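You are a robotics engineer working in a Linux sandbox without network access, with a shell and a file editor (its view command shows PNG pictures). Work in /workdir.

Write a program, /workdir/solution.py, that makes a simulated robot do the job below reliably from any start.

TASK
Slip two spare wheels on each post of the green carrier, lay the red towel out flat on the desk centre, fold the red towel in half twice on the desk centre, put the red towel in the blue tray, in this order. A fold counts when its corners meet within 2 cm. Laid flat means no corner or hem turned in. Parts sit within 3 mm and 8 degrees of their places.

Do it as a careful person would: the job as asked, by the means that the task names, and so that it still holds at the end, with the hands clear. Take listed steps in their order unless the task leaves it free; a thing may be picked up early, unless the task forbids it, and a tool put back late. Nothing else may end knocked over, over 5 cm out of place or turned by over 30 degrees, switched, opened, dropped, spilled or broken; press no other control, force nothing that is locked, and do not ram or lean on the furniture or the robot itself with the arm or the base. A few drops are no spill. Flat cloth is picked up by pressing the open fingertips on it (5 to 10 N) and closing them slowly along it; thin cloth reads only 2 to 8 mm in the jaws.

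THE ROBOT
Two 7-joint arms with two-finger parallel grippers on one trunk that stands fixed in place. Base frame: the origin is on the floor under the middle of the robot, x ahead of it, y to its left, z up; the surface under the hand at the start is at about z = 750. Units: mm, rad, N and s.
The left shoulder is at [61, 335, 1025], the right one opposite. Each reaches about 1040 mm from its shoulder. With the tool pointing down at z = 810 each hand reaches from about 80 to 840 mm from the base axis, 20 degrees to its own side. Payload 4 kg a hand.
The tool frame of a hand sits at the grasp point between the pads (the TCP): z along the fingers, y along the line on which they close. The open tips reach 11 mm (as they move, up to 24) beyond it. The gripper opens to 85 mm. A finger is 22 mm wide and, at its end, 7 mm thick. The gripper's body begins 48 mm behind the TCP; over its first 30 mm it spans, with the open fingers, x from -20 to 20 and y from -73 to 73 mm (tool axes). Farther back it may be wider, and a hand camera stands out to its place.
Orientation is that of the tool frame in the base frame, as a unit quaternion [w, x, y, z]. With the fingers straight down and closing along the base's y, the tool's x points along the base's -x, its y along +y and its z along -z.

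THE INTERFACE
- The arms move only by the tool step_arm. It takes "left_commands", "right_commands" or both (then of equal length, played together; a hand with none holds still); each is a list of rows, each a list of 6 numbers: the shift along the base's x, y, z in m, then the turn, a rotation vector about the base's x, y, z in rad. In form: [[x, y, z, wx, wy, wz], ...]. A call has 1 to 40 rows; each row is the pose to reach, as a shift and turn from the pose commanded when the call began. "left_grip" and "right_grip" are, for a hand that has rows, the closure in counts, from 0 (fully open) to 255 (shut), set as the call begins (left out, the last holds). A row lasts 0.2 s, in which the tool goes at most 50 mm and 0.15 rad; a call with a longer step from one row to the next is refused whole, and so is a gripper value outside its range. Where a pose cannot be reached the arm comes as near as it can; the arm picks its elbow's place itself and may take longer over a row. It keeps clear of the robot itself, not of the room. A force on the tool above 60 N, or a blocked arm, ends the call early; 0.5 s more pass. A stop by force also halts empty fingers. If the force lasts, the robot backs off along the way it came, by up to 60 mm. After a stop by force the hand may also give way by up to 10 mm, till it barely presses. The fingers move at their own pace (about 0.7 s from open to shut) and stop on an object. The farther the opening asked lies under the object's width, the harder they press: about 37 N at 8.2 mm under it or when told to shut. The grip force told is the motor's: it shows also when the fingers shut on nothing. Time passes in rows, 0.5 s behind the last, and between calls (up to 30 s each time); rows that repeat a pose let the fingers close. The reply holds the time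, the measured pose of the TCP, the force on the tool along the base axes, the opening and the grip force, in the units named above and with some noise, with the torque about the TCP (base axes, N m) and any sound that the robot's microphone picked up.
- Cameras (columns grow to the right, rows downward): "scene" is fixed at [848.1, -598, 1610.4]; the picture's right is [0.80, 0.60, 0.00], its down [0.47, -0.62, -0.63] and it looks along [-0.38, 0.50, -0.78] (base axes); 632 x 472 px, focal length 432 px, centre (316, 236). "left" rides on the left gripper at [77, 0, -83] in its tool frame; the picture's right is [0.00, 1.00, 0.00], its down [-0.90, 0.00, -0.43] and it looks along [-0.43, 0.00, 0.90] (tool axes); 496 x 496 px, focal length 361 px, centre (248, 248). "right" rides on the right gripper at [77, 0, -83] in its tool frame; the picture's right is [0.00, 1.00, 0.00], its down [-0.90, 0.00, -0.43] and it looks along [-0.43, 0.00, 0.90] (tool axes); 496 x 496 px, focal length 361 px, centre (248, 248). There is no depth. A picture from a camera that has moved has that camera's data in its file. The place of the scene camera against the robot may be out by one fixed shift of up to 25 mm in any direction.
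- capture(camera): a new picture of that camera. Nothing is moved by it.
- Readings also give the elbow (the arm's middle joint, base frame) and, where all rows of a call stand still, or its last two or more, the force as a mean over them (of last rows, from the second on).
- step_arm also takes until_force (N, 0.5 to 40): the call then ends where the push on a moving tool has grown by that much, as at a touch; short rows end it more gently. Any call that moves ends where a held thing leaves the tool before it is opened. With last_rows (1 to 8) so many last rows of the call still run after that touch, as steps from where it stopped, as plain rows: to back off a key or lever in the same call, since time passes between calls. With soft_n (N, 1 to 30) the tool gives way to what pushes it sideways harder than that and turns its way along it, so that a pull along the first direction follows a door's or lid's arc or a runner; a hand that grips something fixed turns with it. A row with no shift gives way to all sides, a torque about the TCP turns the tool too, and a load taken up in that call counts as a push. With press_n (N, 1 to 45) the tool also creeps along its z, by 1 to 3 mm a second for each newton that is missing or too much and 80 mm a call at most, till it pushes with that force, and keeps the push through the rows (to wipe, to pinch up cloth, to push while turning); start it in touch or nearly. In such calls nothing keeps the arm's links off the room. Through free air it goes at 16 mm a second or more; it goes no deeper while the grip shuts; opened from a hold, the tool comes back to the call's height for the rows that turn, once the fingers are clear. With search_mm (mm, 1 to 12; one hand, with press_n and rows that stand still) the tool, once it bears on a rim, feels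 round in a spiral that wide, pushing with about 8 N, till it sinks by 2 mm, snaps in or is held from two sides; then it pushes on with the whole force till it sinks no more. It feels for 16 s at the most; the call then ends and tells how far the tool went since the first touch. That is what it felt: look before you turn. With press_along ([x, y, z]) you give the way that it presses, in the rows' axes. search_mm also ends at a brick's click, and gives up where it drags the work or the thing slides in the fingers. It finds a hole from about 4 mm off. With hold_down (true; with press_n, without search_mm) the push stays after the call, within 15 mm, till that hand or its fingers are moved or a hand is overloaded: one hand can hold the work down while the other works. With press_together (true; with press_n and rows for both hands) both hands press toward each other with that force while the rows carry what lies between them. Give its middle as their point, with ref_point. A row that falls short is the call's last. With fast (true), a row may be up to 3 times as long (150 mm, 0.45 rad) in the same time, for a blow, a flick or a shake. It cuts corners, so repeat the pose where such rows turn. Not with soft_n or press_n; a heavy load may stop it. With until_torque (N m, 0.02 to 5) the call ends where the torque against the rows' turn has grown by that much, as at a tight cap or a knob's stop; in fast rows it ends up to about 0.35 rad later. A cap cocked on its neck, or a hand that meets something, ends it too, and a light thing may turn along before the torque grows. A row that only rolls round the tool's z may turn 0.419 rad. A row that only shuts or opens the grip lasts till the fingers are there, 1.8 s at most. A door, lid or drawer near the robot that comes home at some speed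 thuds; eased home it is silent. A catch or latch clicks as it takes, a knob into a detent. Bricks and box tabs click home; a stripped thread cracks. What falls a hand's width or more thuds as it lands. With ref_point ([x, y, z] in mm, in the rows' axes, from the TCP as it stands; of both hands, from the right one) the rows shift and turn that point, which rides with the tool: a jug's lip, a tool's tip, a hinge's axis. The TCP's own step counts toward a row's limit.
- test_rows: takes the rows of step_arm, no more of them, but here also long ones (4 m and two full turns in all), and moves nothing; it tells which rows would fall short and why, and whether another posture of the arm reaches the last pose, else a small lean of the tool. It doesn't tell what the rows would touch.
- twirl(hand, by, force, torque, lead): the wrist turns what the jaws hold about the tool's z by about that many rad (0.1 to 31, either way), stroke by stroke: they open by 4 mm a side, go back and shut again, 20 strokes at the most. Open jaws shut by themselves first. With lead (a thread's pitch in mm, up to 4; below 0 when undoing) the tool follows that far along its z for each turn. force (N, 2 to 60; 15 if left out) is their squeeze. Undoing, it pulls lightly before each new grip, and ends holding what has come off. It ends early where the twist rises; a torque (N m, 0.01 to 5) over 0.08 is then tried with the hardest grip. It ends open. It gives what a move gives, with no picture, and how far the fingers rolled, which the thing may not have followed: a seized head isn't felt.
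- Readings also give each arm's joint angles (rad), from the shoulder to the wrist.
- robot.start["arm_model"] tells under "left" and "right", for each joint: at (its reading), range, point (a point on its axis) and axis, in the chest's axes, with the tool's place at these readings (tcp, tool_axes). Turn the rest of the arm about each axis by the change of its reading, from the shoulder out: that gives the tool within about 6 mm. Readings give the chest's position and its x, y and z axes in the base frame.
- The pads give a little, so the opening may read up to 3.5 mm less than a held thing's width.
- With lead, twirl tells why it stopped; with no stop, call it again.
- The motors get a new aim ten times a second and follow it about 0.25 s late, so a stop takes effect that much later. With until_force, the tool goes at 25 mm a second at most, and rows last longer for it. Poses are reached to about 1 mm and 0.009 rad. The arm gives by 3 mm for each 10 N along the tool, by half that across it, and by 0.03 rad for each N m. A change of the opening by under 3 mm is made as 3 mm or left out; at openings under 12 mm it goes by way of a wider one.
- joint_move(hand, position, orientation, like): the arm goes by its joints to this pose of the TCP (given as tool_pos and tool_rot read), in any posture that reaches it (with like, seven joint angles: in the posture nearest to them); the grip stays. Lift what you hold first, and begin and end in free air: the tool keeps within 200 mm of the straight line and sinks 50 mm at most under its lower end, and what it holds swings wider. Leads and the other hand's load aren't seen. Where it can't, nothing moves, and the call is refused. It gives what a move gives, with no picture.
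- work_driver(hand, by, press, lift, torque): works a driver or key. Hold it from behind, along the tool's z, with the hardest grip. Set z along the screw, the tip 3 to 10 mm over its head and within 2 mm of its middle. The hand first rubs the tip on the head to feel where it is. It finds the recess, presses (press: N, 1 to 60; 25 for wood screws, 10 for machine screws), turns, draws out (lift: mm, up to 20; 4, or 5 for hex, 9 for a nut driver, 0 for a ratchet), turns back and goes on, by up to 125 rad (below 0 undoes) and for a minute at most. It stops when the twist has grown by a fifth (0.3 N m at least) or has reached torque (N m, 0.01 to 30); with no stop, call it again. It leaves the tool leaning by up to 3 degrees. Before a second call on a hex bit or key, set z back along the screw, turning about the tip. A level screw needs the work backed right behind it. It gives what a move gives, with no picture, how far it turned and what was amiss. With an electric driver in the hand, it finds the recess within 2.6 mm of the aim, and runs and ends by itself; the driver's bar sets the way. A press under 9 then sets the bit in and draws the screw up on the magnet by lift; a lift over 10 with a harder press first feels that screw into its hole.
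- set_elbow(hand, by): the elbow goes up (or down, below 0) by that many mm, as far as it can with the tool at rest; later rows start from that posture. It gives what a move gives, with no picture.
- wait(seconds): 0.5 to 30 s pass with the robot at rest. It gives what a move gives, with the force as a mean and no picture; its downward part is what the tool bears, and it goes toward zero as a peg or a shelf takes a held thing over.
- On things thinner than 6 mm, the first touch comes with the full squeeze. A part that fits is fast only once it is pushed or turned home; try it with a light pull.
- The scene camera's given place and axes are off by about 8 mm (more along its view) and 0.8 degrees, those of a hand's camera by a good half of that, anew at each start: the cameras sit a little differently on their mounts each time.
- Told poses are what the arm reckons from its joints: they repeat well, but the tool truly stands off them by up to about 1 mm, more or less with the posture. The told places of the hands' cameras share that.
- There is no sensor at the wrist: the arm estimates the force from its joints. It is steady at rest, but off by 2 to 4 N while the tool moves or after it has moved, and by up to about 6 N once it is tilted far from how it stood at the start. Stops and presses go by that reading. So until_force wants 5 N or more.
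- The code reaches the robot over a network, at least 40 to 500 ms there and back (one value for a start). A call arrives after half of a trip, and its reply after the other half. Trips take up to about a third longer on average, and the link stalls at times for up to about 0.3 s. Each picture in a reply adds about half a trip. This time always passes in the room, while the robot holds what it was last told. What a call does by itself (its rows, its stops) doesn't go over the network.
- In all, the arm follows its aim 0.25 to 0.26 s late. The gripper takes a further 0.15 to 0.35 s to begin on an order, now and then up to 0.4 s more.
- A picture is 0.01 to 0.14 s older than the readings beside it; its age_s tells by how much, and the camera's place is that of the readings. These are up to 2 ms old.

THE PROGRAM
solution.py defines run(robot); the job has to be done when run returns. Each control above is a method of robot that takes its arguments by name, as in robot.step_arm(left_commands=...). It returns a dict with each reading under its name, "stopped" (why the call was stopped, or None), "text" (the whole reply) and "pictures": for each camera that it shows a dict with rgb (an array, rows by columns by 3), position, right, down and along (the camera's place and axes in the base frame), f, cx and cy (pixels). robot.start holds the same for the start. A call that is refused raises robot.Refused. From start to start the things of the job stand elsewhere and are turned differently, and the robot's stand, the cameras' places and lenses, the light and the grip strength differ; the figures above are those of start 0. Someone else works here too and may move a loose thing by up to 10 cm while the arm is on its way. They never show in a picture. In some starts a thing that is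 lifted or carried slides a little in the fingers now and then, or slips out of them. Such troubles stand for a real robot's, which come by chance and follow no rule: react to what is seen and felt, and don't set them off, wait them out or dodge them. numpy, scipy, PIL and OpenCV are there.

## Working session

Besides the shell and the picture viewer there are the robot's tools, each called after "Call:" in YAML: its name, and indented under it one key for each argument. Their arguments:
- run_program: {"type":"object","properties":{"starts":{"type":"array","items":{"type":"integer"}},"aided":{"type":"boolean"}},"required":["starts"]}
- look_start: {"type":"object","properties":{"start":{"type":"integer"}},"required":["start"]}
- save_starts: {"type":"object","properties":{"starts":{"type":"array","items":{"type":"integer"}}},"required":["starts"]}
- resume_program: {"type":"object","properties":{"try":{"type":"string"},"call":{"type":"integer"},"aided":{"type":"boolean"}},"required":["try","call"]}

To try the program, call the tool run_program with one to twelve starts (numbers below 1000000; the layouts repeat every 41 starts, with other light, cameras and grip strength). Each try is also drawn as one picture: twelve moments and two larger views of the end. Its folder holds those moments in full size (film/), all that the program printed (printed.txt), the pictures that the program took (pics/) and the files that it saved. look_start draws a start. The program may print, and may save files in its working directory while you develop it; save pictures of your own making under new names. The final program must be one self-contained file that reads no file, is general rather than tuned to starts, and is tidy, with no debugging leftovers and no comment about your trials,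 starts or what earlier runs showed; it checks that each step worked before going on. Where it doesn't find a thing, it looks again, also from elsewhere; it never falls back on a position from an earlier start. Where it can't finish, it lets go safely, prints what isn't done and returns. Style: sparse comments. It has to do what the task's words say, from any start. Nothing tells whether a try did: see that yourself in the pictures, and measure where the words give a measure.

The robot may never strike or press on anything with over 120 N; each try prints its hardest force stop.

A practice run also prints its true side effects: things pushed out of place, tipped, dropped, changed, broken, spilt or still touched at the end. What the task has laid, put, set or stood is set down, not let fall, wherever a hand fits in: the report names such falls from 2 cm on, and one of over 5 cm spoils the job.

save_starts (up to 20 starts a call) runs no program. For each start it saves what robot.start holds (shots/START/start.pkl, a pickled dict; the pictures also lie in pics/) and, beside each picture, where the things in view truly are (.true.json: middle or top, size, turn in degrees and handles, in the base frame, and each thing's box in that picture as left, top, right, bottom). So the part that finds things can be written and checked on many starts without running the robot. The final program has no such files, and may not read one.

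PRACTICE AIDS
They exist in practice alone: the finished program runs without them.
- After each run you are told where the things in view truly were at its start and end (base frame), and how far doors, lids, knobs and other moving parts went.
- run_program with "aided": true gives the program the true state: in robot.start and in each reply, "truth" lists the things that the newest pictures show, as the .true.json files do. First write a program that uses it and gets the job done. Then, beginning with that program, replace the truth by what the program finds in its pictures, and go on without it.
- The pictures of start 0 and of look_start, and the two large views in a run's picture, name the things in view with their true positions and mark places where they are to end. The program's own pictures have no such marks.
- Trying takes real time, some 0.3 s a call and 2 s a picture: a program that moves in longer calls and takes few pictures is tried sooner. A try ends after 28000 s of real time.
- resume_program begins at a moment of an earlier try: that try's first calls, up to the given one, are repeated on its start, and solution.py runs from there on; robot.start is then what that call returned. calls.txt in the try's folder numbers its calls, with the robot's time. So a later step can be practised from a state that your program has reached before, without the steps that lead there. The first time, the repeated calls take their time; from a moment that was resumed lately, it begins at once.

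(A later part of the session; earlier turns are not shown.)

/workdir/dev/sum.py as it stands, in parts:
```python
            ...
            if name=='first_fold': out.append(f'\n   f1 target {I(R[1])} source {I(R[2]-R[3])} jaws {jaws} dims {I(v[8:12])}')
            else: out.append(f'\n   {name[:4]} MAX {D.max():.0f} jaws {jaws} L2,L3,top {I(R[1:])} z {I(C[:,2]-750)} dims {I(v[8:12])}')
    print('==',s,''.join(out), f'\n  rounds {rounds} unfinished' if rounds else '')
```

Call:
run_program:
  starts: [41,42,43,44,45,47,48,49,50,51,52,53]
  aided: true

```text
start 41: the program ran to its end; ended at 793 s after 366 calls; force stops 0; side effects: none; picture: runs/055_start41/film.png
truly, at the start (base frame, mm): green wheel carrier middle [576.0, -447.0, 787.0], turned -88.0 degrees; white-rimmed spare wheel middle [488.0, -320.0, 768.0], turned 13.0 degrees; white-rimmed spare wheel middle [413.0, -393.0, 768.0], turned -94.0 degrees; white-rimmed spare wheel middle [582.0, -301.0, 768.0], turned 36.0 degrees; white-rimmed spare wheel middle [408.0, -278.0, 767.0], turned -23.0 degrees; red towel middle [536.0, -26.0, 774.0], its own corners [[529.0, 13.0, 753.0], [453.0, -100.0, 753.0], [625.0, -52.0, 755.0], [516.0, 123.0, 770.0]], 23% lying open; pit tray top [493.0, 338.0, 754.0], turned -92.0 degrees; small plywood board middle [506.0, -365.0, 753.0], turned -90.0 degrees; wheel nut middle [665.0, -465.0, 780.0], turned -70.0 degrees; wheel nut middle [665.0, -510.0, 780.0], turned -120.0 degrees; hub carrier middle [668.0, -464.0, 766.0], turned -70.0 degrees; hub carrier middle [667.0, -511.0, 766.0], turned -120.0 degrees; model shock absorber middle [667.0, -565.0, 757.0], turned -90.0 degrees; shock absorber rod middle [692.0, -565.0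, 757.0], slid to -0.0 (shut 0.0, open 11.0); model shock absorber middle [667.0, -600.0, 757.0], turned -90.0 degrees; drive shaft middle [728.0, -390.0, 753.0], turned -94.0 degrees
truly, at the end (base frame, mm): green wheel carrier middle [576.0, -447.0, 787.0], turned -88.0 degrees; white-rimmed spare wheel middle [488.0, -320.0, 768.0], turned 13.0 degrees; white-rimmed spare wheel middle [413.0, -393.0, 768.0], turned -94.0 degrees; white-rimmed spare wheel middle [582.0, -301.0, 768.0], turned 36.0 degrees; white-rimmed spare wheel middle [408.0, -278.0, 767.0], turned -23.0 degrees; red towel middle [600.0, -103.0, 762.0], its own corners [[698.0, -166.0, 762.0], [700.0, -163.0, 775.0], [698.0, -137.0, 773.0], [700.0, -157.0, 753.0]], 27% lying open; desk centre top [565.0, -40.0, 750.0], turned -90.0 degrees; pit tray top [493.0, 346.0, 754.0], turned -92.0 degrees; blue tray middle [493.0, 346.0, 765.0], turned -92.0 degrees; instruction sheet middle [485.0, 700.0, 750.0], its own corners [[373.0, 763.0, 750.0], [388.0, 615.0, 750.0], [597.0, 637.0, 750.0], [582.0, 785.0, 750.0]], 100% lying open; parts scale tare button middle [679.0, 545.0, 769.0], slid to -0.0 (shut 0.0, open 2.0); 3 mm silver hex key middle [712.0, 359.0, 751.0], turned -10.0 degrees
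truly, parts that move: shock absorber rod slides from 0 (shut) to 11 (open) mm: -0 at the start, -0 to -0 on the way, -0 at the end; parts scale tare button slides from 0 (shut) to 2 (open) mm: -0 at the start, -0 to -0 on the way, -0 at the end; right suspension arm turns from 0 (shut) to 22 (open) degrees: -0 at the start, -0 to -0 on the way, -0 at the end; pinion shaft turns from 0 (shut) to 360 (open) degrees: -0 at the start, -0 to -0 on the way, -0 at the end; crown gear turns from 0 (shut) to 360 (open) degrees: -0 at the start, -0 to -0 on the way, -0 at the end
END 792.5

start 42: the program ran to its end; ended at 722 s after 348 calls; force stops 0; side effects: none; picture: runs/055_start42/film.png
truly, at the start (base frame, mm): green wheel carrier middle [729.0, -234.0, 787.0], turned -57.0 degrees; white-rimmed spare wheel middle [540.0, -178.0, 767.0], turned 138.0 degrees; white-rimmed spare wheel middle [537.0, -307.0, 768.0], turned -90.0 degrees; white-rimmed spare wheel middle [618.0, -205.0, 768.0], turned 104.0 degrees; white-rimmed spare wheel middle [615.0, -307.0, 768.0], turned -90.0 degrees; red towel middle [711.0, 15.0, 768.0], its own corners [[705.0, 58.0, 753.0], [593.0, 3.0, 758.0], [792.0, -106.0, 753.0], [761.0, 151.0, 753.0]], 33% lying open; desk centre top [665.0, 60.0, 750.0], turned -90.0 degrees; pit tray top [605.0, 414.0, 754.0], turned -87.0 degrees; small plywood board middle [615.0, -265.0, 753.0], turned -90.0 degrees; wheel nut middle [765.0, -365.0, 780.0], turned -70.0 degrees; wheel nut middle [765.0, -410.0, 780.0], turned -120.0 degrees; hub carrier middle [768.0, -364.0, 766.0], turned -70.0 degrees
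truly, at the end (base frame, mm): green wheel carrier middle [729.0, -234.0, 787.0], turned -57.0 degrees; white-rimmed spare wheel middle [540.0, -178.0, 767.0], turned 138.0 degrees; white-rimmed spare wheel middle [537.0, -307.0, 768.0], turned -90.0 degrees; white-rimmed spare wheel middle [618.0, -205.0, 768.0], turned 104.0 degrees; white-rimmed spare wheel middle [615.0, -307.0, 768.0], turned -90.0 degrees; red towel middle [729.0, 80.0, 760.0], its own corners [[837.0, -105.0, 760.0], [609.0, -47.0, 753.0], [846.0, 240.0, 780.0], [599.0, 185.0, 753.0]], 53% lying open; desk centre top [665.0, 60.0, 750.0], turned -90.0 degrees; pit tray top [603.0, 423.0, 754.0], turned -88.0 degrees; blue tray middle [603.0, 423.0, 765.0], turned -88.0 degrees
truly, parts that move: shock absorber rod slides from 0 (shut) to 11 (open) mm: -0 at the start, -0 to -0 on the way, -0 at the end; right suspension arm turns from 0 (shut) to 22 (open) degrees: -0 at the start, -0 to -0 on the way, -0 at the end; parts scale tare button slides from 0 (shut) to 2 (open) mm: -0 at the start, -0 to -0 on the way, -0 at the end; pinion shaft turns from 0 (shut) to 360 (open) degrees: -0 at the start, -0 to -0 on the way, -0 at the end; crown gear turns from 0 (shut) to 360 (open) degrees: -0 at the start, -0 to -0 on the way, -0 at the end
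Not done: time
END 721.8

start 43: the program ran to its end; ended at 749 s after 362 calls; force stops 0; side effects: none; picture: runs/055_start43/film.png
truly, at the start (base frame, mm): green wheel carrier middle [679.0, -324.0, 789.0], turned -80.0 degrees; white-rimmed spare wheel middle [535.0, -349.0, 768.0], turned 3.0 degrees; white-rimmed spare wheel middle [529.0, -427.0, 768.0], turned 77.0 degrees; white-rimmed spare wheel middle [598.0, -295.0, 768.0], turned -80.0 degrees; white-rimmed spare wheel middle [612.0, -378.0, 768.0], turned -80.0 degrees; red towel middle [638.0, 28.0, 769.0], its own corners [[626.0, 72.0, 753.0], [529.0, -14.0, 759.0], [742.0, -64.0, 753.0], [630.0, 166.0, 753.0]], 29% lying open; desk centre top [665.0, -40.0, 750.0], turned -90.0 degrees; pit tray top [595.0, 316.0, 754.0], turned -91.0 degrees; small plywood board middle [605.0, -336.0, 753.0], turned -80.0 degrees
truly, at the end (base frame, mm): green wheel carrier middle [679.0, -324.0, 789.0], turned -80.0 degrees; white-rimmed spare wheel middle [535.0, -349.0, 768.0], turned 3.0 degrees; white-rimmed spare wheel middle [529.0, -427.0, 768.0], turned 77.0 degrees; white-rimmed spare wheel middle [598.0, -295.0, 768.0], turned -80.0 degrees; white-rimmed spare wheel middle [612.0, -378.0, 768.0], turned -80.0 degrees; red towel middle [605.0, -39.0, 764.0], its own corners [[708.0, -82.0, 756.0], [695.0, -100.0, 781.0], [693.0, -111.0, 754.0], [694.0, -97.0, 755.0]], 26% lying open; desk centre top [665.0, -40.0, 750.0], turned -90.0 degrees; pit tray top [595.0, 316.0, 754.0], turned -91.0 degrees; blue tray middle [595.0, 316.0, 765.0], turned -91.0 degrees
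truly, parts that move: shock absorber rod slides from 0 (shut) to 11 (open) mm: -0 at the start, -0 to -0 on the way, -0 at the end; tester knob turns from 0 (shut) to 135 (open) degrees: 45 at the start, 45 to 45 on the way, 45 at the end; right suspension arm turns from 0 (shut) to 22 (open) degrees: -0 at the start, -0 to -0 on the way, -0 at the end; crown gear turns from 0 (shut) to 360 (open) degrees: -0 at the start, -0 to -0 on the way, -0 at the end
END 748.6

start 44: the program ran to its end; ended at 738 s after 352 calls; force stops 0; side effects: none; picture: runs/055_start44/film.png
truly, at the start (base frame, mm): green wheel carrier middle [633.0, -436.0, 789.0], turned -86.0 degrees; white-rimmed spare wheel middle [459.0, -388.0, 768.0], turned -167.0 degrees; white-rimmed spare wheel middle [483.0, -488.0, 768.0], turned -86.0 degrees; white-rimmed spare wheel middle [555.0, -399.0, 768.0], turned -86.0 degrees; white-rimmed spare wheel middle [561.0, -483.0, 768.0], turned -86.0 degrees; red towel middle [568.0, -65.0, 768.0], its own corners [[556.0, -33.0, 753.0], [453.0, -96.0, 756.0], [670.0, -159.0, 753.0], [598.0, 80.0, 753.0]], 32% lying open; desk centre top [615.0, -90.0, 750.0], turned -90.0 degrees; pit tray top [550.0, 272.0, 754.0], turned -88.0 degrees; small plywood board middle [558.0, -441.0, 753.0], turned -86.0 degrees; wheel nut middle [715.0, -515.0, 780.0], turned -70.0 degrees; wheel nut middle [715.0, -560.0, 780.0], turned -120.0 degrees; hub carrier middle [718.0, -514.0, 766.0], turned -70.0 degrees; hub carrier middle [717.0, -561.0, 766.0], turned -120.0 degrees; blue tray middle [550.0, 272.0, 765.0], turned -88.0 degrees; model shock absorber middle [717.0, -615.0, 757.0], turned -90.0 degrees; 2 mm black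 hex key middle [850.0, 25.0, 751.0], turned -102.0 degrees
truly, at the end (base frame, mm): green wheel carrier middle [633.0, -436.0, 789.0], turned -86.0 degrees; white-rimmed spare wheel middle [459.0, -388.0, 768.0], turned -167.0 degrees; white-rimmed spare wheel middle [483.0, -488.0, 768.0], turned -86.0 degrees; white-rimmed spare wheel middle [555.0, -399.0, 768.0], turned -86.0 degrees; white-rimmed spare wheel middle [561.0, -483.0, 768.0], turned -86.0 degrees; red towel middle [607.0, -134.0, 764.0], its own corners [[689.0, -223.0, 762.0], [681.0, -218.0, 754.0], [670.0, -213.0, 753.0], [692.0, -193.0, 784.0]], 26% lying open; desk centre top [615.0, -90.0, 750.0], turned -90.0 degrees; pit tray top [550.0, 272.0, 754.0], turned -88.0 degrees; instruction sheet middle [535.0, 650.0, 750.0], its own corners [[423.0, 713.0, 750.0], [438.0, 565.0, 750.0], [647.0, 587.0, 750.0], [632.0, 735.0, 750.0]], 100% lying open; blue tray middle [550.0, 272.0, 765.0], turned -88.0 degrees
truly, parts that move: shock absorber rod slides from 0 (shut) to 11 (open) mm: -0 at the start, -0 to -0 on the way, -0 at the end; right suspension arm turns from 0 (shut) to 22 (open) degrees: -0 at the start, -0 to -0 on the way, -0 at the end; crown gear turns from 0 (shut) to 360 (open) degrees: -0 at the start, -0 to -0 on the way, -0 at the end; parts scale tare button slides from 0 (shut) to 2 (open) mm: -0 at the start, -0 to -0 on the way, -0 at the end
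END 737.4

start 45: the program ran to its end; ended at 697 s after 338 calls; force stops 0; side effects: none; picture: runs/055_start45/film.png
truly, at the start (base frame, mm): green wheel carrier middle [635.0, -366.0, 789.0], turned -89.0 degrees; white-rimmed spare wheel middle [487.0, -287.0, 768.0], turned 3.0 degrees; white-rimmed spare wheel middle [460.0, -378.0, 768.0], turned -7.0 degrees; white-rimmed spare wheel middle [559.0, -326.0, 768.0], turned -89.0 degrees; white-rimmed spare wheel middle [561.0, -410.0, 768.0], turned -89.0 degrees; red towel middle [592.0, 6.0, 769.0], its own corners [[580.0, 37.0, 753.0], [491.0, -46.0, 756.0], [702.0, -68.0, 753.0], [602.0, 149.0, 753.0]], 29% lying open; desk centre top [615.0, -40.0, 750.0], turned -90.0 degrees; pit tray top [547.0, 344.0, 754.0], turned -90.0 degrees; small plywood board middle [560.0, -368.0, 753.0], turned -89.0 degrees; wheel nut middle [715.0, -465.0, 780.0], turned -70.0 degrees; wheel nut middle [715.0, -510.0, 780.0], turned -120.0 degrees; hub carrier middle [718.0, -464.0, 766.0], turned -70.0 degrees; hub carrier middle [717.0, -512.0, 766.0], turned -120.0 degrees; blue tray middle [547.0, 344.0, 765.0], turned -90.0 degrees; model shock absorber middle [716.0, -565.0, 757.0], turned -90.0 degrees
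truly, at the end (base frame, mm): green wheel carrier middle [635.0, -366.0, 789.0], turned -89.0 degrees; white-rimmed spare wheel middle [487.0, -287.0, 768.0], turned 3.0 degrees; white-rimmed spare wheel middle [460.0, -378.0, 768.0], turned -7.0 degrees; white-rimmed spare wheel middle [559.0, -326.0, 768.0], turned -89.0 degrees; white-rimmed spare wheel middle [561.0, -410.0, 768.0], turned -89.0 degrees; red towel middle [607.0, 5.0, 753.0], its own corners [[799.0, -136.0, 763.0], [802.0, 140.0, 758.0], [415.0, 143.0, 756.0], [410.0, -124.0, 759.0]], 99% lying open; desk centre top [615.0, -40.0, 750.0], turned -90.0 degrees; pit tray top [547.0, 344.0, 754.0], turned -90.0 degrees; blue tray middle [547.0, 344.0, 765.0], turned -90.0 degrees; small plywood board middle [560.0, -368.0, 753.0], turned -89.0 degrees; small screwdriver middle [785.0, 314.0, 758.0], turned 7.0 degrees; 3 mm silver hex key middle [762.0, 359.0, 751.0], turned -10.0 degrees; 2 mm black hex key middle [850.0, 75.0, 751.0], turned -102.0 degrees
truly, parts that move: parts scale tare button slides from 0 (shut) to 2 (open) mm: -0 at the start, -0 to -0 on the way, -0 at the end; right suspension arm turns from 0 (shut) to 22 (open) degrees: -0 at the start, -0 to -0 on the way, -0 at the end; pinion shaft turns from 0 (shut) to 360 (open) degrees: -0 at the start, -0 to -0 on the way, -0 at the end; crown gear turns from 0 (shut) to 360 (open) degrees: -0 at the start, -0 to -0 on the way, -0 at the end
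END 696.8

start 47: the program ran to its end; ended at 725 s after 375 calls; force stops 0; side effects: none; picture: runs/055_start47/film.png
truly, at the start (base frame, mm): green wheel carrier middle [607.0, -226.0, 789.0], turned -83.0 degrees; white-rimmed spare wheel middle [418.0, -258.0, 767.0], turned 167.0 degrees; white-rimmed spare wheel middle [467.0, -331.0, 766.0], turned 17.0 degrees; white-rimmed spare wheel middle [527.0, -193.0, 768.0], turned -83.0 degrees; white-rimmed spare wheel middle [537.0, -276.0, 768.0], turned -83.0 degrees; red towel middle [537.0, 72.0, 768.0], its own corners [[514.0, 100.0, 753.0], [448.0, -7.0, 757.0], [673.0, 18.0, 754.0], [510.0, 223.0, 753.0]], 33% lying open; desk centre top [565.0, 60.0, 750.0], turned -90.0 degrees; pit tray top [506.0, 391.0, 754.0], turned -91.0 degrees; small plywood board middle [532.0, -235.0, 753.0], turned -83.0 degrees; blue tray middle [506.0, 391.0, 765.0], turned -91.0 degrees; wheel nut middle [665.0, -365.0, 780.0], turned -70.0 degrees; wheel nut middle [665.0, -410.0, 780.0], turned -120.0 degrees; hub carrier middle [668.0, -364.0, 766.0], turned -70.0 degrees; hub carrier middle [667.0, -412.0, 766.0], turned -120.0 degrees; small screwdriver middle [736.0, 414.0, 758.0], turned 7.0 degrees; 2 mm black hex key middle [800.0, 175.0, 751.0], turned -102.0 degrees
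truly, at the end (base frame, mm): green wheel carrier middle [607.0, -226.0, 789.0], turned -83.0 degrees; white-rimmed spare wheel middle [418.0, -258.0, 767.0], turned 167.0 degrees; white-rimmed spare wheel middle [467.0, -331.0, 766.0], turned 17.0 degrees; white-rimmed spare wheel middle [527.0, -193.0, 768.0], turned -83.0 degrees; white-rimmed spare wheel middle [537.0, -276.0, 768.0], turned -83.0 degrees; red towel middle [601.0, 18.0, 762.0], its own corners [[697.0, -50.0, 761.0], [698.0, -52.0, 769.0], [695.0, -26.0, 772.0], [696.0, -38.0, 754.0]], 27% lying open; desk centre top [565.0, 60.0, 750.0], turned -90.0 degrees; pit tray top [506.0, 391.0, 754.0], turned -91.0 degrees; blue tray middle [506.0, 391.0, 765.0], turned -91.0 degrees
truly, parts that move: shock absorber rod slides from 0 (shut) to 11 (open) mm: -0 at the start, -0 to -0 on the way, -0 at the end; right suspension arm turns from 0 (shut) to 22 (open) degrees: -0 at the start, -0 to -0 on the way, -0 at the end
END 724.4

start 48: the program ran to its end; ended at 722 s after 316 calls; force stops 0; side effects: none; picture: runs/055_start48/film.png
truly, at the start (base frame, mm): green wheel carrier middle [690.0, -315.0, 789.0], turned -90.0 degrees; white-rimmed spare wheel middle [513.0, -225.0, 766.0], turned -133.0 degrees; white-rimmed spare wheel middle [537.0, -357.0, 768.0], turned -90.0 degrees; white-rimmed spare wheel middle [615.0, -273.0, 768.0], turned -90.0 degrees; white-rimmed spare wheel middle [615.0, -357.0, 768.0], turned -90.0 degrees; red towel middle [629.0, -11.0, 768.0], its own corners [[595.0, 52.0, 754.0], [535.0, -76.0, 753.0], [728.0, -97.0, 753.0], [627.0, 136.0, 753.0]], 31% lying open; desk centre top [665.0, 10.0, 750.0], turned -90.0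 degrees; pit tray top [602.0, 343.0, 754.0], turned -92.0 degrees; small plywood board middle [615.0, -315.0, 753.0], turned -90.0 degrees; wheel nut middle [765.0, -415.0, 780.0], turned -70.0 degrees; wheel nut middle [765.0, -460.0, 780.0], turned -120.0 degrees; hub carrier middle [768.0, -414.0, 766.0], turned -70.0 degrees; hub carrier middle [767.0, -462.0, 766.0], turned -120.0 degrees; model shock absorber middle [767.0, -515.0, 757.0], turned -90.0 degrees; model shock absorber middle [766.0, -550.0, 757.0], turned -90.0 degrees; shock absorber rod middle [792.0, -515.0, 757.0], slid to -0.0 (shut 0.0, open 11.0)
truly, at the end (base frame, mm): green wheel carrier middle [690.0, -315.0, 789.0], turned -90.0 degrees; white-rimmed spare wheel middle [513.0, -225.0, 766.0], turned -133.0 degrees; white-rimmed spare wheel middle [537.0, -357.0, 768.0], turned -90.0 degrees; white-rimmed spare wheel middle [615.0, -273.0, 768.0], turned -90.0 degrees; white-rimmed spare wheel middle [615.0, -357.0, 768.0], turned -90.0 degrees; red towel middle [597.0, -62.0, 765.0], its own corners [[635.0, -106.0, 761.0], [688.0, -119.0, 771.0], [685.0, -135.0, 757.0], [686.0, -130.0, 753.0]], 25% lying open; desk centre top [665.0, 10.0, 750.0], turned -90.0 degrees; pit tray top [602.0, 343.0, 754.0], turned -92.0 degrees; blue tray middle [602.0, 343.0, 765.0], turned -92.0 degrees
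truly, parts that move: shock absorber rod slides from 0 (shut) to 11 (open) mm: -0 at the start, -0 to -0 on the way, -0 at the end; tester knob turns from 0 (shut) to 135 (open) degrees: 45 at the start, 45 to 45 on the way, 45 at the end; right suspension arm turns from 0 (shut) to 22 (open) degrees: -0 at the start, -0 to -0 on the way, -0 at the end
END 721.0

start 49: the program ran to its end; ended at 786 s after 390 calls; force stops 0; side effects: none; picture: runs/055_start49/film.png
truly, at the start (base frame, mm): green wheel carrier middle [640.0, -365.0, 789.0], turned -90.0 degrees; white-rimmed spare wheel middle [497.0, -289.0, 768.0], turned 81.0 degrees; white-rimmed spare wheel middle [447.0, -412.0, 767.0], turned 133.0 degrees; white-rimmed spare wheel middle [565.0, -323.0, 768.0], turned -90.0 degrees; white-rimmed spare wheel middle [560.0, -453.0, 767.0], turned -40.0 degrees; red towel middle [606.0, 32.0, 770.0], its own corners [[586.0, 59.0, 753.0], [513.0, -36.0, 757.0], [727.0, -29.0, 753.0], [572.0, 160.0, 790.0]], 29% lying open; desk centre top [615.0, -40.0, 750.0], turned -90.0 degrees; pit tray top [543.0, 249.0, 754.0], turned -89.0 degrees; small plywood board middle [565.0, -365.0, 753.0], turned -90.0 degrees; wheel nut middle [715.0, -465.0, 780.0], turned -70.0 degrees; wheel nut middle [715.0, -510.0, 780.0], turned -120.0 degrees; hub carrier middle [718.0, -464.0, 766.0], turned -70.0 degrees; blue tray middle [543.0, 249.0, 765.0], turned -89.0 degrees; hub carrier middle [717.0, -512.0, 766.0], turned -120.0 degrees; drive shaft middle [778.0, -390.0, 753.0], turned -94.0 degrees; drive shaft middle [800.0, -390.0, 753.0], turned -84.0 degrees
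truly, at the end (base frame, mm): green wheel carrier middle [640.0, -365.0, 789.0], turned -90.0 degrees; white-rimmed spare wheel middle [497.0, -289.0, 768.0], turned 81.0 degrees; white-rimmed spare wheel middle [447.0, -412.0, 767.0], turned 133.0 degrees; white-rimmed spare wheel middle [565.0, -323.0, 768.0], turned -90.0 degrees; white-rimmed spare wheel middle [560.0, -453.0, 767.0], turned -40.0 degrees; red towel middle [615.0, -132.0, 761.0], its own corners [[708.0, -199.0, 761.0], [711.0, -202.0, 767.0], [711.0, -184.0, 772.0], [711.0, -191.0, 753.0]], 27% lying open; desk centre top [615.0, -40.0, 750.0], turned -90.0 degrees; pit tray top [543.0, 249.0, 754.0], turned -89.0 degrees; instruction sheet middle [535.0, 700.0, 750.0], its own corners [[423.0, 762.0, 750.0], [438.0, 615.0, 750.0], [647.0, 637.0, 750.0], [632.0, 784.0, 750.0]], 100% lying open; blue tray middle [543.0, 249.0, 765.0], turned -89.0 degrees; parts scale tare button middle [729.0, 545.0, 769.0], slid to -0.0 (shut 0.0, open 2.0)
truly, parts that move: parts scale tare button slides from 0 (shut) to 2 (open) mm: -0 at the start, -0 to -0 on the way, -0 at the end; right suspension arm turns from 0 (shut) to 22 (open) degrees: -0 at the start, -0 to -0 on the way, -0 at the end; pinion shaft turns from 0 (shut) to 360 (open) degrees: -0 at the start, -0 to -0 on the way, -0 at the end
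END 785.4

start 50: the program ran to its end; ended at 772 s after 376 calls; force stops 0; side effects: none; picture: runs/055_start50/film.png
truly, at the start (base frame, mm): green wheel carrier middle [640.0, -365.0, 789.0], turned -90.0 degrees; white-rimmed spare wheel middle [461.0, -278.0, 767.0], turned -160.0 degrees; white-rimmed spare wheel middle [476.0, -356.0, 768.0], turned -104.0 degrees; white-rimmed spare wheel middle [560.0, -296.0, 768.0], turned 11.0 degrees; white-rimmed spare wheel middle [568.0, -422.0, 768.0], turned 83.0 degrees; red towel middle [616.0, 38.0, 770.0], its own corners [[614.0, 59.0, 753.0], [543.0, -52.0, 760.0], [749.0, 36.0, 753.0], [520.0, 137.0, 762.0]], 28% lying open; desk centre top [615.0, -40.0, 750.0], turned -90.0 degrees; pit tray top [551.0, 281.0, 754.0], turned -95.0 degrees; small plywood board middle [565.0, -365.0, 753.0], turned -90.0 degrees; blue tray middle [551.0, 281.0, 765.0], turned -95.0 degrees; wheel nut middle [715.0, -465.0, 780.0], turned -70.0 degrees; hub carrier middle [718.0, -464.0, 766.0], turned -70.0 degrees; hub carrier middle [717.0, -512.0, 766.0], turned -120.0 degrees
truly, at the end (base frame, mm): green wheel carrier middle [640.0, -365.0, 789.0], turned -90.0 degrees; white-rimmed spare wheel middle [461.0, -278.0, 767.0], turned -160.0 degrees; white-rimmed spare wheel middle [476.0, -356.0, 768.0], turned -104.0 degrees; white-rimmed spare wheel middle [560.0, -296.0, 768.0], turned 11.0 degrees; white-rimmed spare wheel middle [568.0, -422.0, 768.0], turned 83.0 degrees; red towel middle [604.0, -103.0, 765.0], its own corners [[695.0, -181.0, 770.0], [694.0, -173.0, 758.0], [694.0, -154.0, 753.0], [700.0, -147.0, 781.0]], 25% lying open; desk centre top [615.0, -40.0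, 750.0], turned -90.0 degrees; pit tray top [551.0, 281.0, 754.0], turned -95.0 degrees; blue tray middle [551.0, 281.0, 765.0], turned -95.0 degrees; instruction sheet middle [535.0, 700.0, 750.0], its own corners [[423.0, 762.0, 750.0], [438.0, 615.0, 750.0], [647.0, 637.0, 750.0], [632.0, 784.0, 750.0]], 100% lying open
truly, parts that move: parts scale tare button slides from 0 (shut) to 2 (open) mm: -0 at the start, -0 to -0 on the way, -0 at the end; right suspension arm turns from 0 (shut) to 22 (open) degrees: -0 at the start, -0 to -0 on the way, -0 at the end; pinion shaft turns from 0 (shut) to 360 (open) degrees: -0 at the start, -0 to -0 on the way, -0 at the end; crown gear turns from 0 (shut) to 360 (open) degrees: -0 at the start, -0 to -0 on the way, -0 at the end
END 771.6

start 51: the program ran to its end; ended at 683 s after 326 calls; force stops 0; side effects: none; picture: runs/055_start51/film.png
truly, at the start (base frame, mm): green wheel carrier middle [730.0, -283.0, 789.0], turned -98.0 degrees; white-rimmed spare wheel middle [578.0, -213.0, 768.0], turned 69.0 degrees; white-rimmed spare wheel middle [572.0, -332.0, 768.0], turned 162.0 degrees; white-rimmed spare wheel middle [652.0, -217.0, 768.0], turned 81.0 degrees; white-rimmed spare wheel middle [650.0, -315.0, 768.0], turned -98.0 degrees; red towel middle [718.0, 66.0, 773.0], its own corners [[699.0, 120.0, 753.0], [621.0, 9.0, 755.0], [796.0, 54.0, 753.0], [655.0, 170.0, 753.0]], 24% lying open; desk centre top [715.0, 60.0, 750.0], turned -90.0 degrees; pit tray top [642.0, 421.0, 754.0], turned -89.0 degrees; small plywood board middle [656.0, -273.0, 753.0], turned -98.0 degrees; blue tray middle [642.0, 421.0, 765.0], turned -89.0 degrees; wheel nut middle [815.0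, -365.0, 780.0], turned -70.0 degrees; wheel nut middle [815.0, -410.0, 780.0], turned -120.0 degrees
truly, at the end (base frame, mm): green wheel carrier middle [730.0, -283.0, 789.0], turned -98.0 degrees; white-rimmed spare wheel middle [578.0, -213.0, 768.0], turned 69.0 degrees; white-rimmed spare wheel middle [572.0, -332.0, 768.0], turned 162.0 degrees; white-rimmed spare wheel middle [652.0, -217.0, 768.0], turned 81.0 degrees; white-rimmed spare wheel middle [650.0, -315.0, 768.0], turned -98.0 degrees; red towel middle [668.0, 83.0, 756.0], its own corners [[770.0, 213.0, 753.0], [755.0, -57.0, 766.0], [752.0, -55.0, 757.0], [767.0, 202.0, 753.0]], 51% lying open; desk centre top [715.0, 60.0, 750.0], turned -90.0 degrees; 2 mm black hex key middle [950.0, 175.0, 751.0], turned -102.0 degrees; blue tray middle [642.0, 421.0, 765.0], turned -89.0 degrees; small screwdriver middle [885.0, 414.0, 758.0], turned 7.0 degrees; white cap middle [960.0, 361.0, 758.0], turned 39.0 degrees; thread lock tube middle [979.0, 338.0, 756.0], turned 39.0 degrees; 3 mm silver hex key middle [862.0, 459.0, 751.0], turned -10.0 degrees; drive cup middle [1054.0, 232.0, 756.0], turned 47.0 degrees; cocktail stick middle [1023.0, 342.0, 751.0], turned -18.0 degrees; right suspension arm middle [1092.0, 119.0, 779.0], turned to -0.0 degrees (shut 0.0, open 22.0)
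truly, parts that move: shock absorber rod slides from 0 (shut) to 11 (open) mm: -0 at the start, -0 to -0 on the way, -0 at the end; right suspension arm turns from 0 (shut) to 22 (open) degrees: -0 at the start, -0 to -0 on the way, -0 at the end; pinion shaft turns from 0 (shut) to 360 (open) degrees: -0 at the start, -0 to -0 on the way, -0 at the end; crown gear turns from 0 (shut) to 360 (open) degrees: -0 at the start, -0 to -0 on the way, -0 at the end
END 682.6

start 52: the program ran to its end; ended at 693 s after 319 calls; force stops 0; side effects: none; picture: runs/055_start52/film.png
truly, at the start (base frame, mm): green wheel carrier middle [769.0, -214.0, 788.0], turned 79.0 degrees; white-rimmed spare wheel middle [561.0, -197.0, 768.0], turned -163.0 degrees; white-rimmed spare wheel middle [622.0, -340.0, 768.0], turned 87.0 degrees; white-rimmed spare wheel middle [545.0, -314.0, 766.0], turned -134.0 degrees; white-rimmed spare wheel middle [710.0, -351.0, 767.0], turned -69.0 degrees; red towel middle [713.0, 117.0, 769.0], its own corners [[699.0, 169.0, 753.0], [611.0, 73.0, 757.0], [826.0, 41.0, 753.0], [675.0, 247.0, 773.0]], 27% lying open; desk centre top [715.0, 60.0, 750.0], turned -90.0 degrees; pit tray top [650.0, 399.0, 754.0], turned -87.0 degrees; small plywood board middle [665.0, -265.0, 753.0], turned -90.0 degrees; blue tray middle [650.0, 399.0, 765.0], turned -87.0 degrees; wheel nut middle [815.0, -365.0, 780.0], turned -70.0 degrees
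truly, at the end (base frame, mm): green wheel carrier middle [769.0, -214.0, 788.0], turned 79.0 degrees; white-rimmed spare wheel middle [561.0, -197.0, 768.0], turned -163.0 degrees; white-rimmed spare wheel middle [622.0, -340.0, 768.0], turned 87.0 degrees; white-rimmed spare wheel middle [545.0, -314.0, 766.0], turned -134.0 degrees; white-rimmed spare wheel middle [710.0, -351.0, 767.0], turned -69.0 degrees; red towel middle [677.0, 26.0, 762.0], its own corners [[782.0, -41.0, 767.0], [766.0, -40.0, 758.0], [764.0, -33.0, 753.0], [780.0, -23.0, 781.0]], 27% lying open; desk centre top [715.0, 60.0, 750.0], turned -90.0 degrees; pit tray top [650.0, 399.0, 754.0], turned -87.0 degrees; blue tray middle [650.0, 399.0, 765.0], turned -87.0 degrees
truly, parts that move: shock absorber rod slides from 0 (shut) to 11 (open) mm: -0 at the start, -0 to -0 on the way, -0 at the end; right suspension arm turns from 0 (shut) to 22 (open) degrees: -0 at the start, -0 to -0 on the way, -0 at the end
END 692.9

start 53: the program ran to its end; ended at 706 s after 316 calls; force stops 0; side effects: none; picture: runs/055_start53/film.png
truly, at the start (base frame, mm): green wheel carrier middle [663.0, -210.0, 788.0], turned -113.0 degrees; white-rimmed spare wheel middle [449.0, -178.0, 766.0], turned 155.0 degrees; white-rimmed spare wheel middle [462.0, -277.0, 768.0], turned 83.0 degrees; white-rimmed spare wheel middle [563.0, -189.0, 768.0], turned 41.0 degrees; white-rimmed spare wheel middle [555.0, -304.0, 768.0], turned -96.0 degrees; red towel middle [605.0, 78.0, 769.0], its own corners [[599.0, 122.0, 753.0], [493.0, 63.0, 760.0], [683.0, -40.0, 753.0], [662.0, 216.0, 753.0]], 32% lying open; desk centre top [615.0, 60.0, 750.0], turned -90.0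 degrees; pit tray top [554.0, 423.0, 754.0], turned -86.0 degrees; small plywood board middle [559.0, -262.0, 753.0], turned -96.0 degrees; blue tray middle [554.0, 423.0, 765.0], turned -86.0 degrees; wheel nut middle [715.0, -365.0, 780.0], turned -70.0 degrees; hub carrier middle [718.0, -364.0, 766.0], turned -70.0 degrees; hub carrier middle [717.0, -412.0, 766.0], turned -120.0 degrees; small screwdriver middle [786.0, 414.0, 758.0], turned 7.0 degrees; drive shaft middle [778.0, -290.0, 753.0], turned -94.0 degrees; 2 mm black hex key middle [850.0, 175.0, 751.0], turned -102.0 degrees
truly, at the end (base frame, mm): green wheel carrier middle [663.0, -210.0, 788.0], turned -113.0 degrees; white-rimmed spare wheel middle [449.0, -178.0, 766.0], turned 155.0 degrees; white-rimmed spare wheel middle [462.0, -277.0, 768.0], turned 83.0 degrees; white-rimmed spare wheel middle [563.0, -189.0, 768.0], turned 41.0 degrees; white-rimmed spare wheel middle [555.0, -304.0, 768.0], turned -96.0 degrees; red towel middle [590.0, 52.0, 766.0], its own corners [[677.0, -27.0, 761.0], [662.0, -26.0, 755.0], [639.0, 29.0, 753.0], [683.0, -5.0, 780.0]], 24% lying open; desk centre top [615.0, 60.0, 750.0], turned -90.0 degrees; pit tray top [554.0, 423.0, 754.0], turned -86.0 degrees; blue tray middle [554.0, 423.0, 765.0], turned -86.0 degrees
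truly, parts that move: shock absorber rod slides from 0 (shut) to 11 (open) mm: -0 at the start, -0 to -0 on the way, -0 at the end; right suspension arm turns from 0 (shut) to 22 (open) degrees: -0 at the start, -0 to -0 on the way, -0 at the end; pinion shaft turns from 0 (shut) to 360 (open) degrees: -0 at the start, -0 to -0 on the way, -0 at the end; crown gear turns from 0 (shut) to 360 (open) degrees: -0 at the start, -0 to -0 on the way, -0 at the end
END 705.4
```

```bash
cd /workdir; python dev/sum.py 055 | sed 's/at: //; s/inside: //; s/thick: //; s/roll: //; s/extra: //; s/release: //; s/L2,L3,top //' | awk '/^ \{/{printf "%s", $0; next} {print}' | cut -c1-170
```

```text
== 41   shift 7 rounds 222222
   f1 target [3,0] source [3,4] jaws 4 4 dims [199,200,279,276]
   seco MAX 23 jaws 9 9 [[3,1],[9,4],[9,-19]] z [3,12,20,32] dims [184,207,134,144]
  {0.36, 25, 12, 0, 20, 40}
   stow MAX 20 jaws 14 [[-8,7],[0,10],[-1,-10]] z [3,12,20,32] dims [185,182,133,146]
  {0.36, 25, 12, 25, 0, 76}
   stow MAX 20 jaws 14 [[-5,9],[2,12],[1,-8]] z [3,12,22,32] dims [188,180,135,146]
  {0.5, 25, 6, 25, 20, 76}
   stow MAX 34 jaws 14 [[16,4],[28,-1],[28,-20]] z [7,14,21,34] dims [194,188,134,143]  shift 11
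  SHORT 553.7 ['right  the arm would meet the other arm; short by 21.0 mm and 0.08 rad)'] rounds l222
   f1 target [-8,9] source [5,10] jaws 4 4 dims [201,194,279,283]
   seco MAX 29 jaws 8 9 [[-2,9],[0,6],[-1,-20]] z [3,12,25,23] dims [185,179,137,147] 
== 42   shift 7 rounds 22
   f1 target [4,4] source [1,4] jaws 4 4 dims [187,188,280,273]
   seco MAX 19 jaws 7 9 [[4,3],[9,14],[10,-4]] z [3,8,21,28] dims [202,199,136,147]
  {0.36, 25, 12, 25, 20, 40}
   stow MAX 23 jaws 16 [[14,5],[19,9],[22,-6]] z [3,6,19,24] dims [198,189,136,145]
  {0.36, 15, 6, 25, 0, 76}
   stow MAX 22 jaws 10 [[-1,12],[1,17],[14,-1]] z [3,7,20,23] dims [182,183,144,151]
  {0.5, 15, 12, 0, 0, 76}
   stow MAX 33 jaws 12 [[1,10],[10,18],[25,22]] z [7,10,11,14] dims [172,191,141,132]
   stow MAX 33 jaws 12 [[1,10],[10,18],[25,22]] z [7,10,11,14] dims [172,191,141,134]  shift 7
  SHORT 355.2 ['right  the arm would meet the other arm; short by 23.0 mm and 0.08 rad)'] : fold let go : fold let go 
  rounds l22222222 unfinished
== 43   shift 11 rounds 2
   first_fold False jaws 4 3  shift 7 rounds 2
   f1 target [3,1] source [2,8] jaws 4 4 dims [186,187,278,277]
   seco MAX 19 jaws 7 8 [[4,2],[6,7],[6,-12]] z [3,9,17,31] dims [199,198,133,142]
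  {0.36, 15, 6, 25, 20, 40}
   stow MAX 45 jaws 16 [[34,-5],[28,1],[40,-22]] z [3,3,12,25] dims [193,190,129,138]  shift 11 rounds 2222
   f1 target [-5,6] source [5,9] jaws 4 4 dims [186,186,280,278]
   second_fold False jaws 5 8  shift 11 rounds 22
   f1 target [-4,8] source [7,8] jaws 4 4 dims [187,185,278,280]
   seco MAX 18 jaws 6 8 [[-4,9],[1,16],[-2,-2]] z [4,6,17,32] dims [201,200,133,148]
  {0.5, 25, 6, 0, 0, 40}
   stow MAX 34 jaws 15 [[-15,15],[-16,29],[-14,18]] z [6,5,4,31] dims [197,196,130,146] 
== 44   shift 11 rounds 22
   first_fold False jaws 4 3  shift 7 rounds 2
   f1 target [-6,2] source [3,10] jaws 4 4 dims [186,186,279,277]
   seco MAX 20 jaws 7 8 [[-5,2],[-1,6],[-2,-14]] z [3,11,17,32] dims [199,200,133,145]
  {0.5, 15, 6, 25, 0, 76}
   stow MAX 64 jaws 16 [[13,62],[17,61],[24,38]] z [3,4,9,29] dims [193,200,137,133]  shift 11
  SHORT 332.9 ['left  the arm would meet the other arm; short by 11.0 mm and 0.01 rad)'] rounds 2222222
   f1 target [-3,8] source [3,8] jaws 4 4 dims [199,196,280,283]
   seco MAX 21 jaws 7 9 [[-1,8],[5,12],[4,-9]] z [4,10,17,33] dims [186,200,137,146]
  {0.36, 15, 12, 25, 20, 76}
   stow MAX 30 jaws 8 [[12,3],[21,7],[18,-23]] z [3,4,12,34] dims [173,175,149,147] 
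== 45   shift 7 rounds 22
   f1 target [-9,-2] source [-1,11] jaws 4 4 dims [184,189,282,274]
   seco MAX 27 jaws 7 8 [[-10,-3],[10,3],[16,-12]] z [3,9,11,20] dims [204,203,135,141]
  {0.5, 15, 6, 25, 20, 76}
   stow MAX 72 jaws 10 [[11,61],[27,67],[35,42]] z [3,3,3,16] dims [166,178,126,149]  shift 7 : fold let go rounds 22222
   f1 target [5,-2] source [-2,9] jaws 4 4 dims [197,198,280,274]
   seco MAX 24 jaws 7 10 [[5,-1],[12,2],[14,-20]] z [3,10,19,31] dims [188,211,134,144]  shift 7 rounds 222
   first_fold False jaws 3 5 
== 47   shift 11 rounds 22
   f1 target [-1,6] source [2,8] jaws 4 5 dims [186,186,277,282]
   seco MAX 19 jaws 7 14 [[0,8],[7,17],[7,-3]] z [3,8,16,28] dims [198,199,137,149]
  {0.5, 15, 6, 0, 20, 76}
   stow MAX 44 jaws 10 [[-13,14],[-16,41],[-10,23]] z [3,6,7,29] dims [191,182,136,160]  shift 7 rounds 22
   first_fold False jaws 3 4  shift 11 rounds 2
   f1 target [-2,12] source [7,9] jaws 4 4 dims [187,186,280,281]
   seco MAX 24 jaws 7 10 [[-1,10],[6,23],[2,9]] z [3,8,12,26] dims [202,196,134,147]
  {0.5, 25, 6, 25, 0, 40}
   stow MAX 99 jaws 14 [[74,43],[80,58],[79,44]] z [3,3,3,15] dims [195,189,135,133]  shift 11 rounds 2222
   f1 target [-8,12] source [5,7] jaws 4 4 dims [201,194,279,280]
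   seco MAX 26 jaws 14 13 [[1,12],[2,14],[-1,-12]] z [4,11,19,22] dims [185,182,135,151] 
== 48   shift 7 rounds 222
   f1 target [-1,1] source [0,8] jaws 4 4 dims [186,187,279,273]
   seco MAX 16 jaws 13 10 [[3,0],[9,8],[7,-8]] z [3,9,14,30] dims [202,196,136,145]
  {0.5, 25, 12, 25, 20, 76}
   stow MAX 28 jaws 16 [[15,-2],[20,5],[24,-15]] z [3,8,15,29] dims [198,197,137,145]
  {0.5, 15, 12, 25, 20, 76}
   stow MAX 33 jaws 10 [[-10,21],[-5,33],[-5,30]] z [4,4,6,16] dims [152,163,141,147]  shift 7 rounds 22222
   f1 target [0,1] source [4,6] jaws 4 5 dims [188,186,280,274]
   seco MAX 17 jaws 7 10 [[2,1],[4,8],[4,-9]] z [3,9,16,28] dims [201,199,136,145]
  {0.5, 25, 6, 0, 20, 76}
   stow MAX 57 jaws 15 [[51,23],[50,28],[53,12]] z [11,3,7,21] dims [195,190,136,147] 
== 49   shift 7 rounds 222
   f1 target [3,4] source [-1,7] jaws 4 4 dims [198,200,280,277]
   seco MAX 20 jaws 13 9 [[4,4],[8,6],[6,-14]] z [3,10,25,35] dims [178,204,134,144]  shift 7 rounds 222222
   f1 target [-3,1] source [0,9] jaws 5 4 dims [185,187,279,278]
   seco MAX 19 jaws 8 9 [[1,0],[4,2],[6,-17]] z [3,9,25,31] dims [197,198,137,143]
  {0.36, 15, 12, 0, 0, 40}
   stow MAX 84 jaws 16 [[26,74],[19,82],[24,64]] z [3,4,15,30] dims [193,193,120,141]  shift 11 rounds 222
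   f1 target [-5,8] source [1,12] jaws 4 5 dims [199,195,279,282]
   seco MAX 18 jaws 6 8 [[-3,8],[-1,11],[0,-7]] z [3,11,17,22] dims [180,179,137,147] 
== 50   shift 7 rounds 222
   f1 target [-4,1] source [2,7] jaws 4 4 dims [185,188,279,275]
   seco MAX 22 jaws 8 9 [[0,2],[3,5],[4,-17]] z [3,9,16,30] dims [198,201,135,144]
  {0.36, 15, 12, 25, 20, 76}
   stow MAX 102 jaws 19 [[73,72],[66,76],[77,54]] z [3,3,6,21] dims [192,181,131,134]  shift 11 rounds 22
   f1 target [-3,10] source [4,9] jaws 4 4 dims [189,186,280,286]
   seco MAX 18 jaws 7 9 [[-1,11],[4,12],[2,-6]] z [4,9,15,29] dims [196,201,135,146]
  {0.5, 15, 6, 0, 0, 76}
   stow MAX 54 jaws 18 [[13,10],[38,22],[41,35]] z [3,2,3,10] dims [152,168,137,116]  shift 7 rounds 222
   f1 target [2,3] source [3,7] jaws 5 4 dims [199,201,279,277]
   seco MAX 27 jaws 6 9 [[4,1],[8,10],[6,-17]] z [3,10,21,28] dims [195,204,135,150]
  {0.5, 25, 12, 25, 0, 76}
   stow MAX 34 jaws 12 [[0,19],[1,27],[6,-6]] z [3,8,20,31] dims [181,167,132,148] 
== 51   shift 11 rounds 222
   f1 target [0,6] source [6,7] jaws 4 4 dims [202,199,281,282]
   seco MAX 17 jaws 6 7 [[2,6],[8,8],[3,-8]] z [3,9,15,32] dims [197,184,139,146]
  {0.36, 25, 12, 25, 20, 76}
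   stow MAX 50 jaws 11 [[20,-29],[27,-21],[27,-42]] z [4,8,14,29] dims [175,171,133,150]  shift 7 rounds 222l2222
   f1 target [2,4] source [4,3] jaws 4 4 dims [200,201,281,275]
   second_fold False jaws 4 8 
== 52   shift 7 rounds 222
   f1 target [0,0] source [3,5] jaws 4 4 dims [198,198,279,274]
   seco MAX 20 jaws 9 9 [[5,0],[12,3],[10,-17]] z [3,13,21,32] dims [191,205,135,143]
  {0.36, 15, 6, 25, 0, 40}
   stow MAX 35 jaws 10 [[20,13],[34,8],[27,-11]] z [3,9,13,28] dims [170,179,150,143]  shift 11 rounds 222ll222
   f1 target [2,6] source [2,8] jaws 4 4 dims [197,197,280,282]
   seco MAX 22 jaws 7 8 [[2,7],[18,9],[16,-10]] z [3,8,17,31] dims [200,214,121,144] 
== 53   shift 11 : fold let go rounds 222222l22l2222
   f1 target [-6,9] source [4,6] jaws 4 4 dims [200,196,282,282]
   seco MAX 25 jaws 8 8 [[-5,9],[6,6],[3,-14]] z [3,11,22,25] dims [186,203,134,146]
  {0.5, 15, 12, 0, 0, 76}
   stow MAX 67 jaws 14 [[26,53],[41,53],[46,30]] z [3,5,11,30] dims [177,178,131,141] 
```

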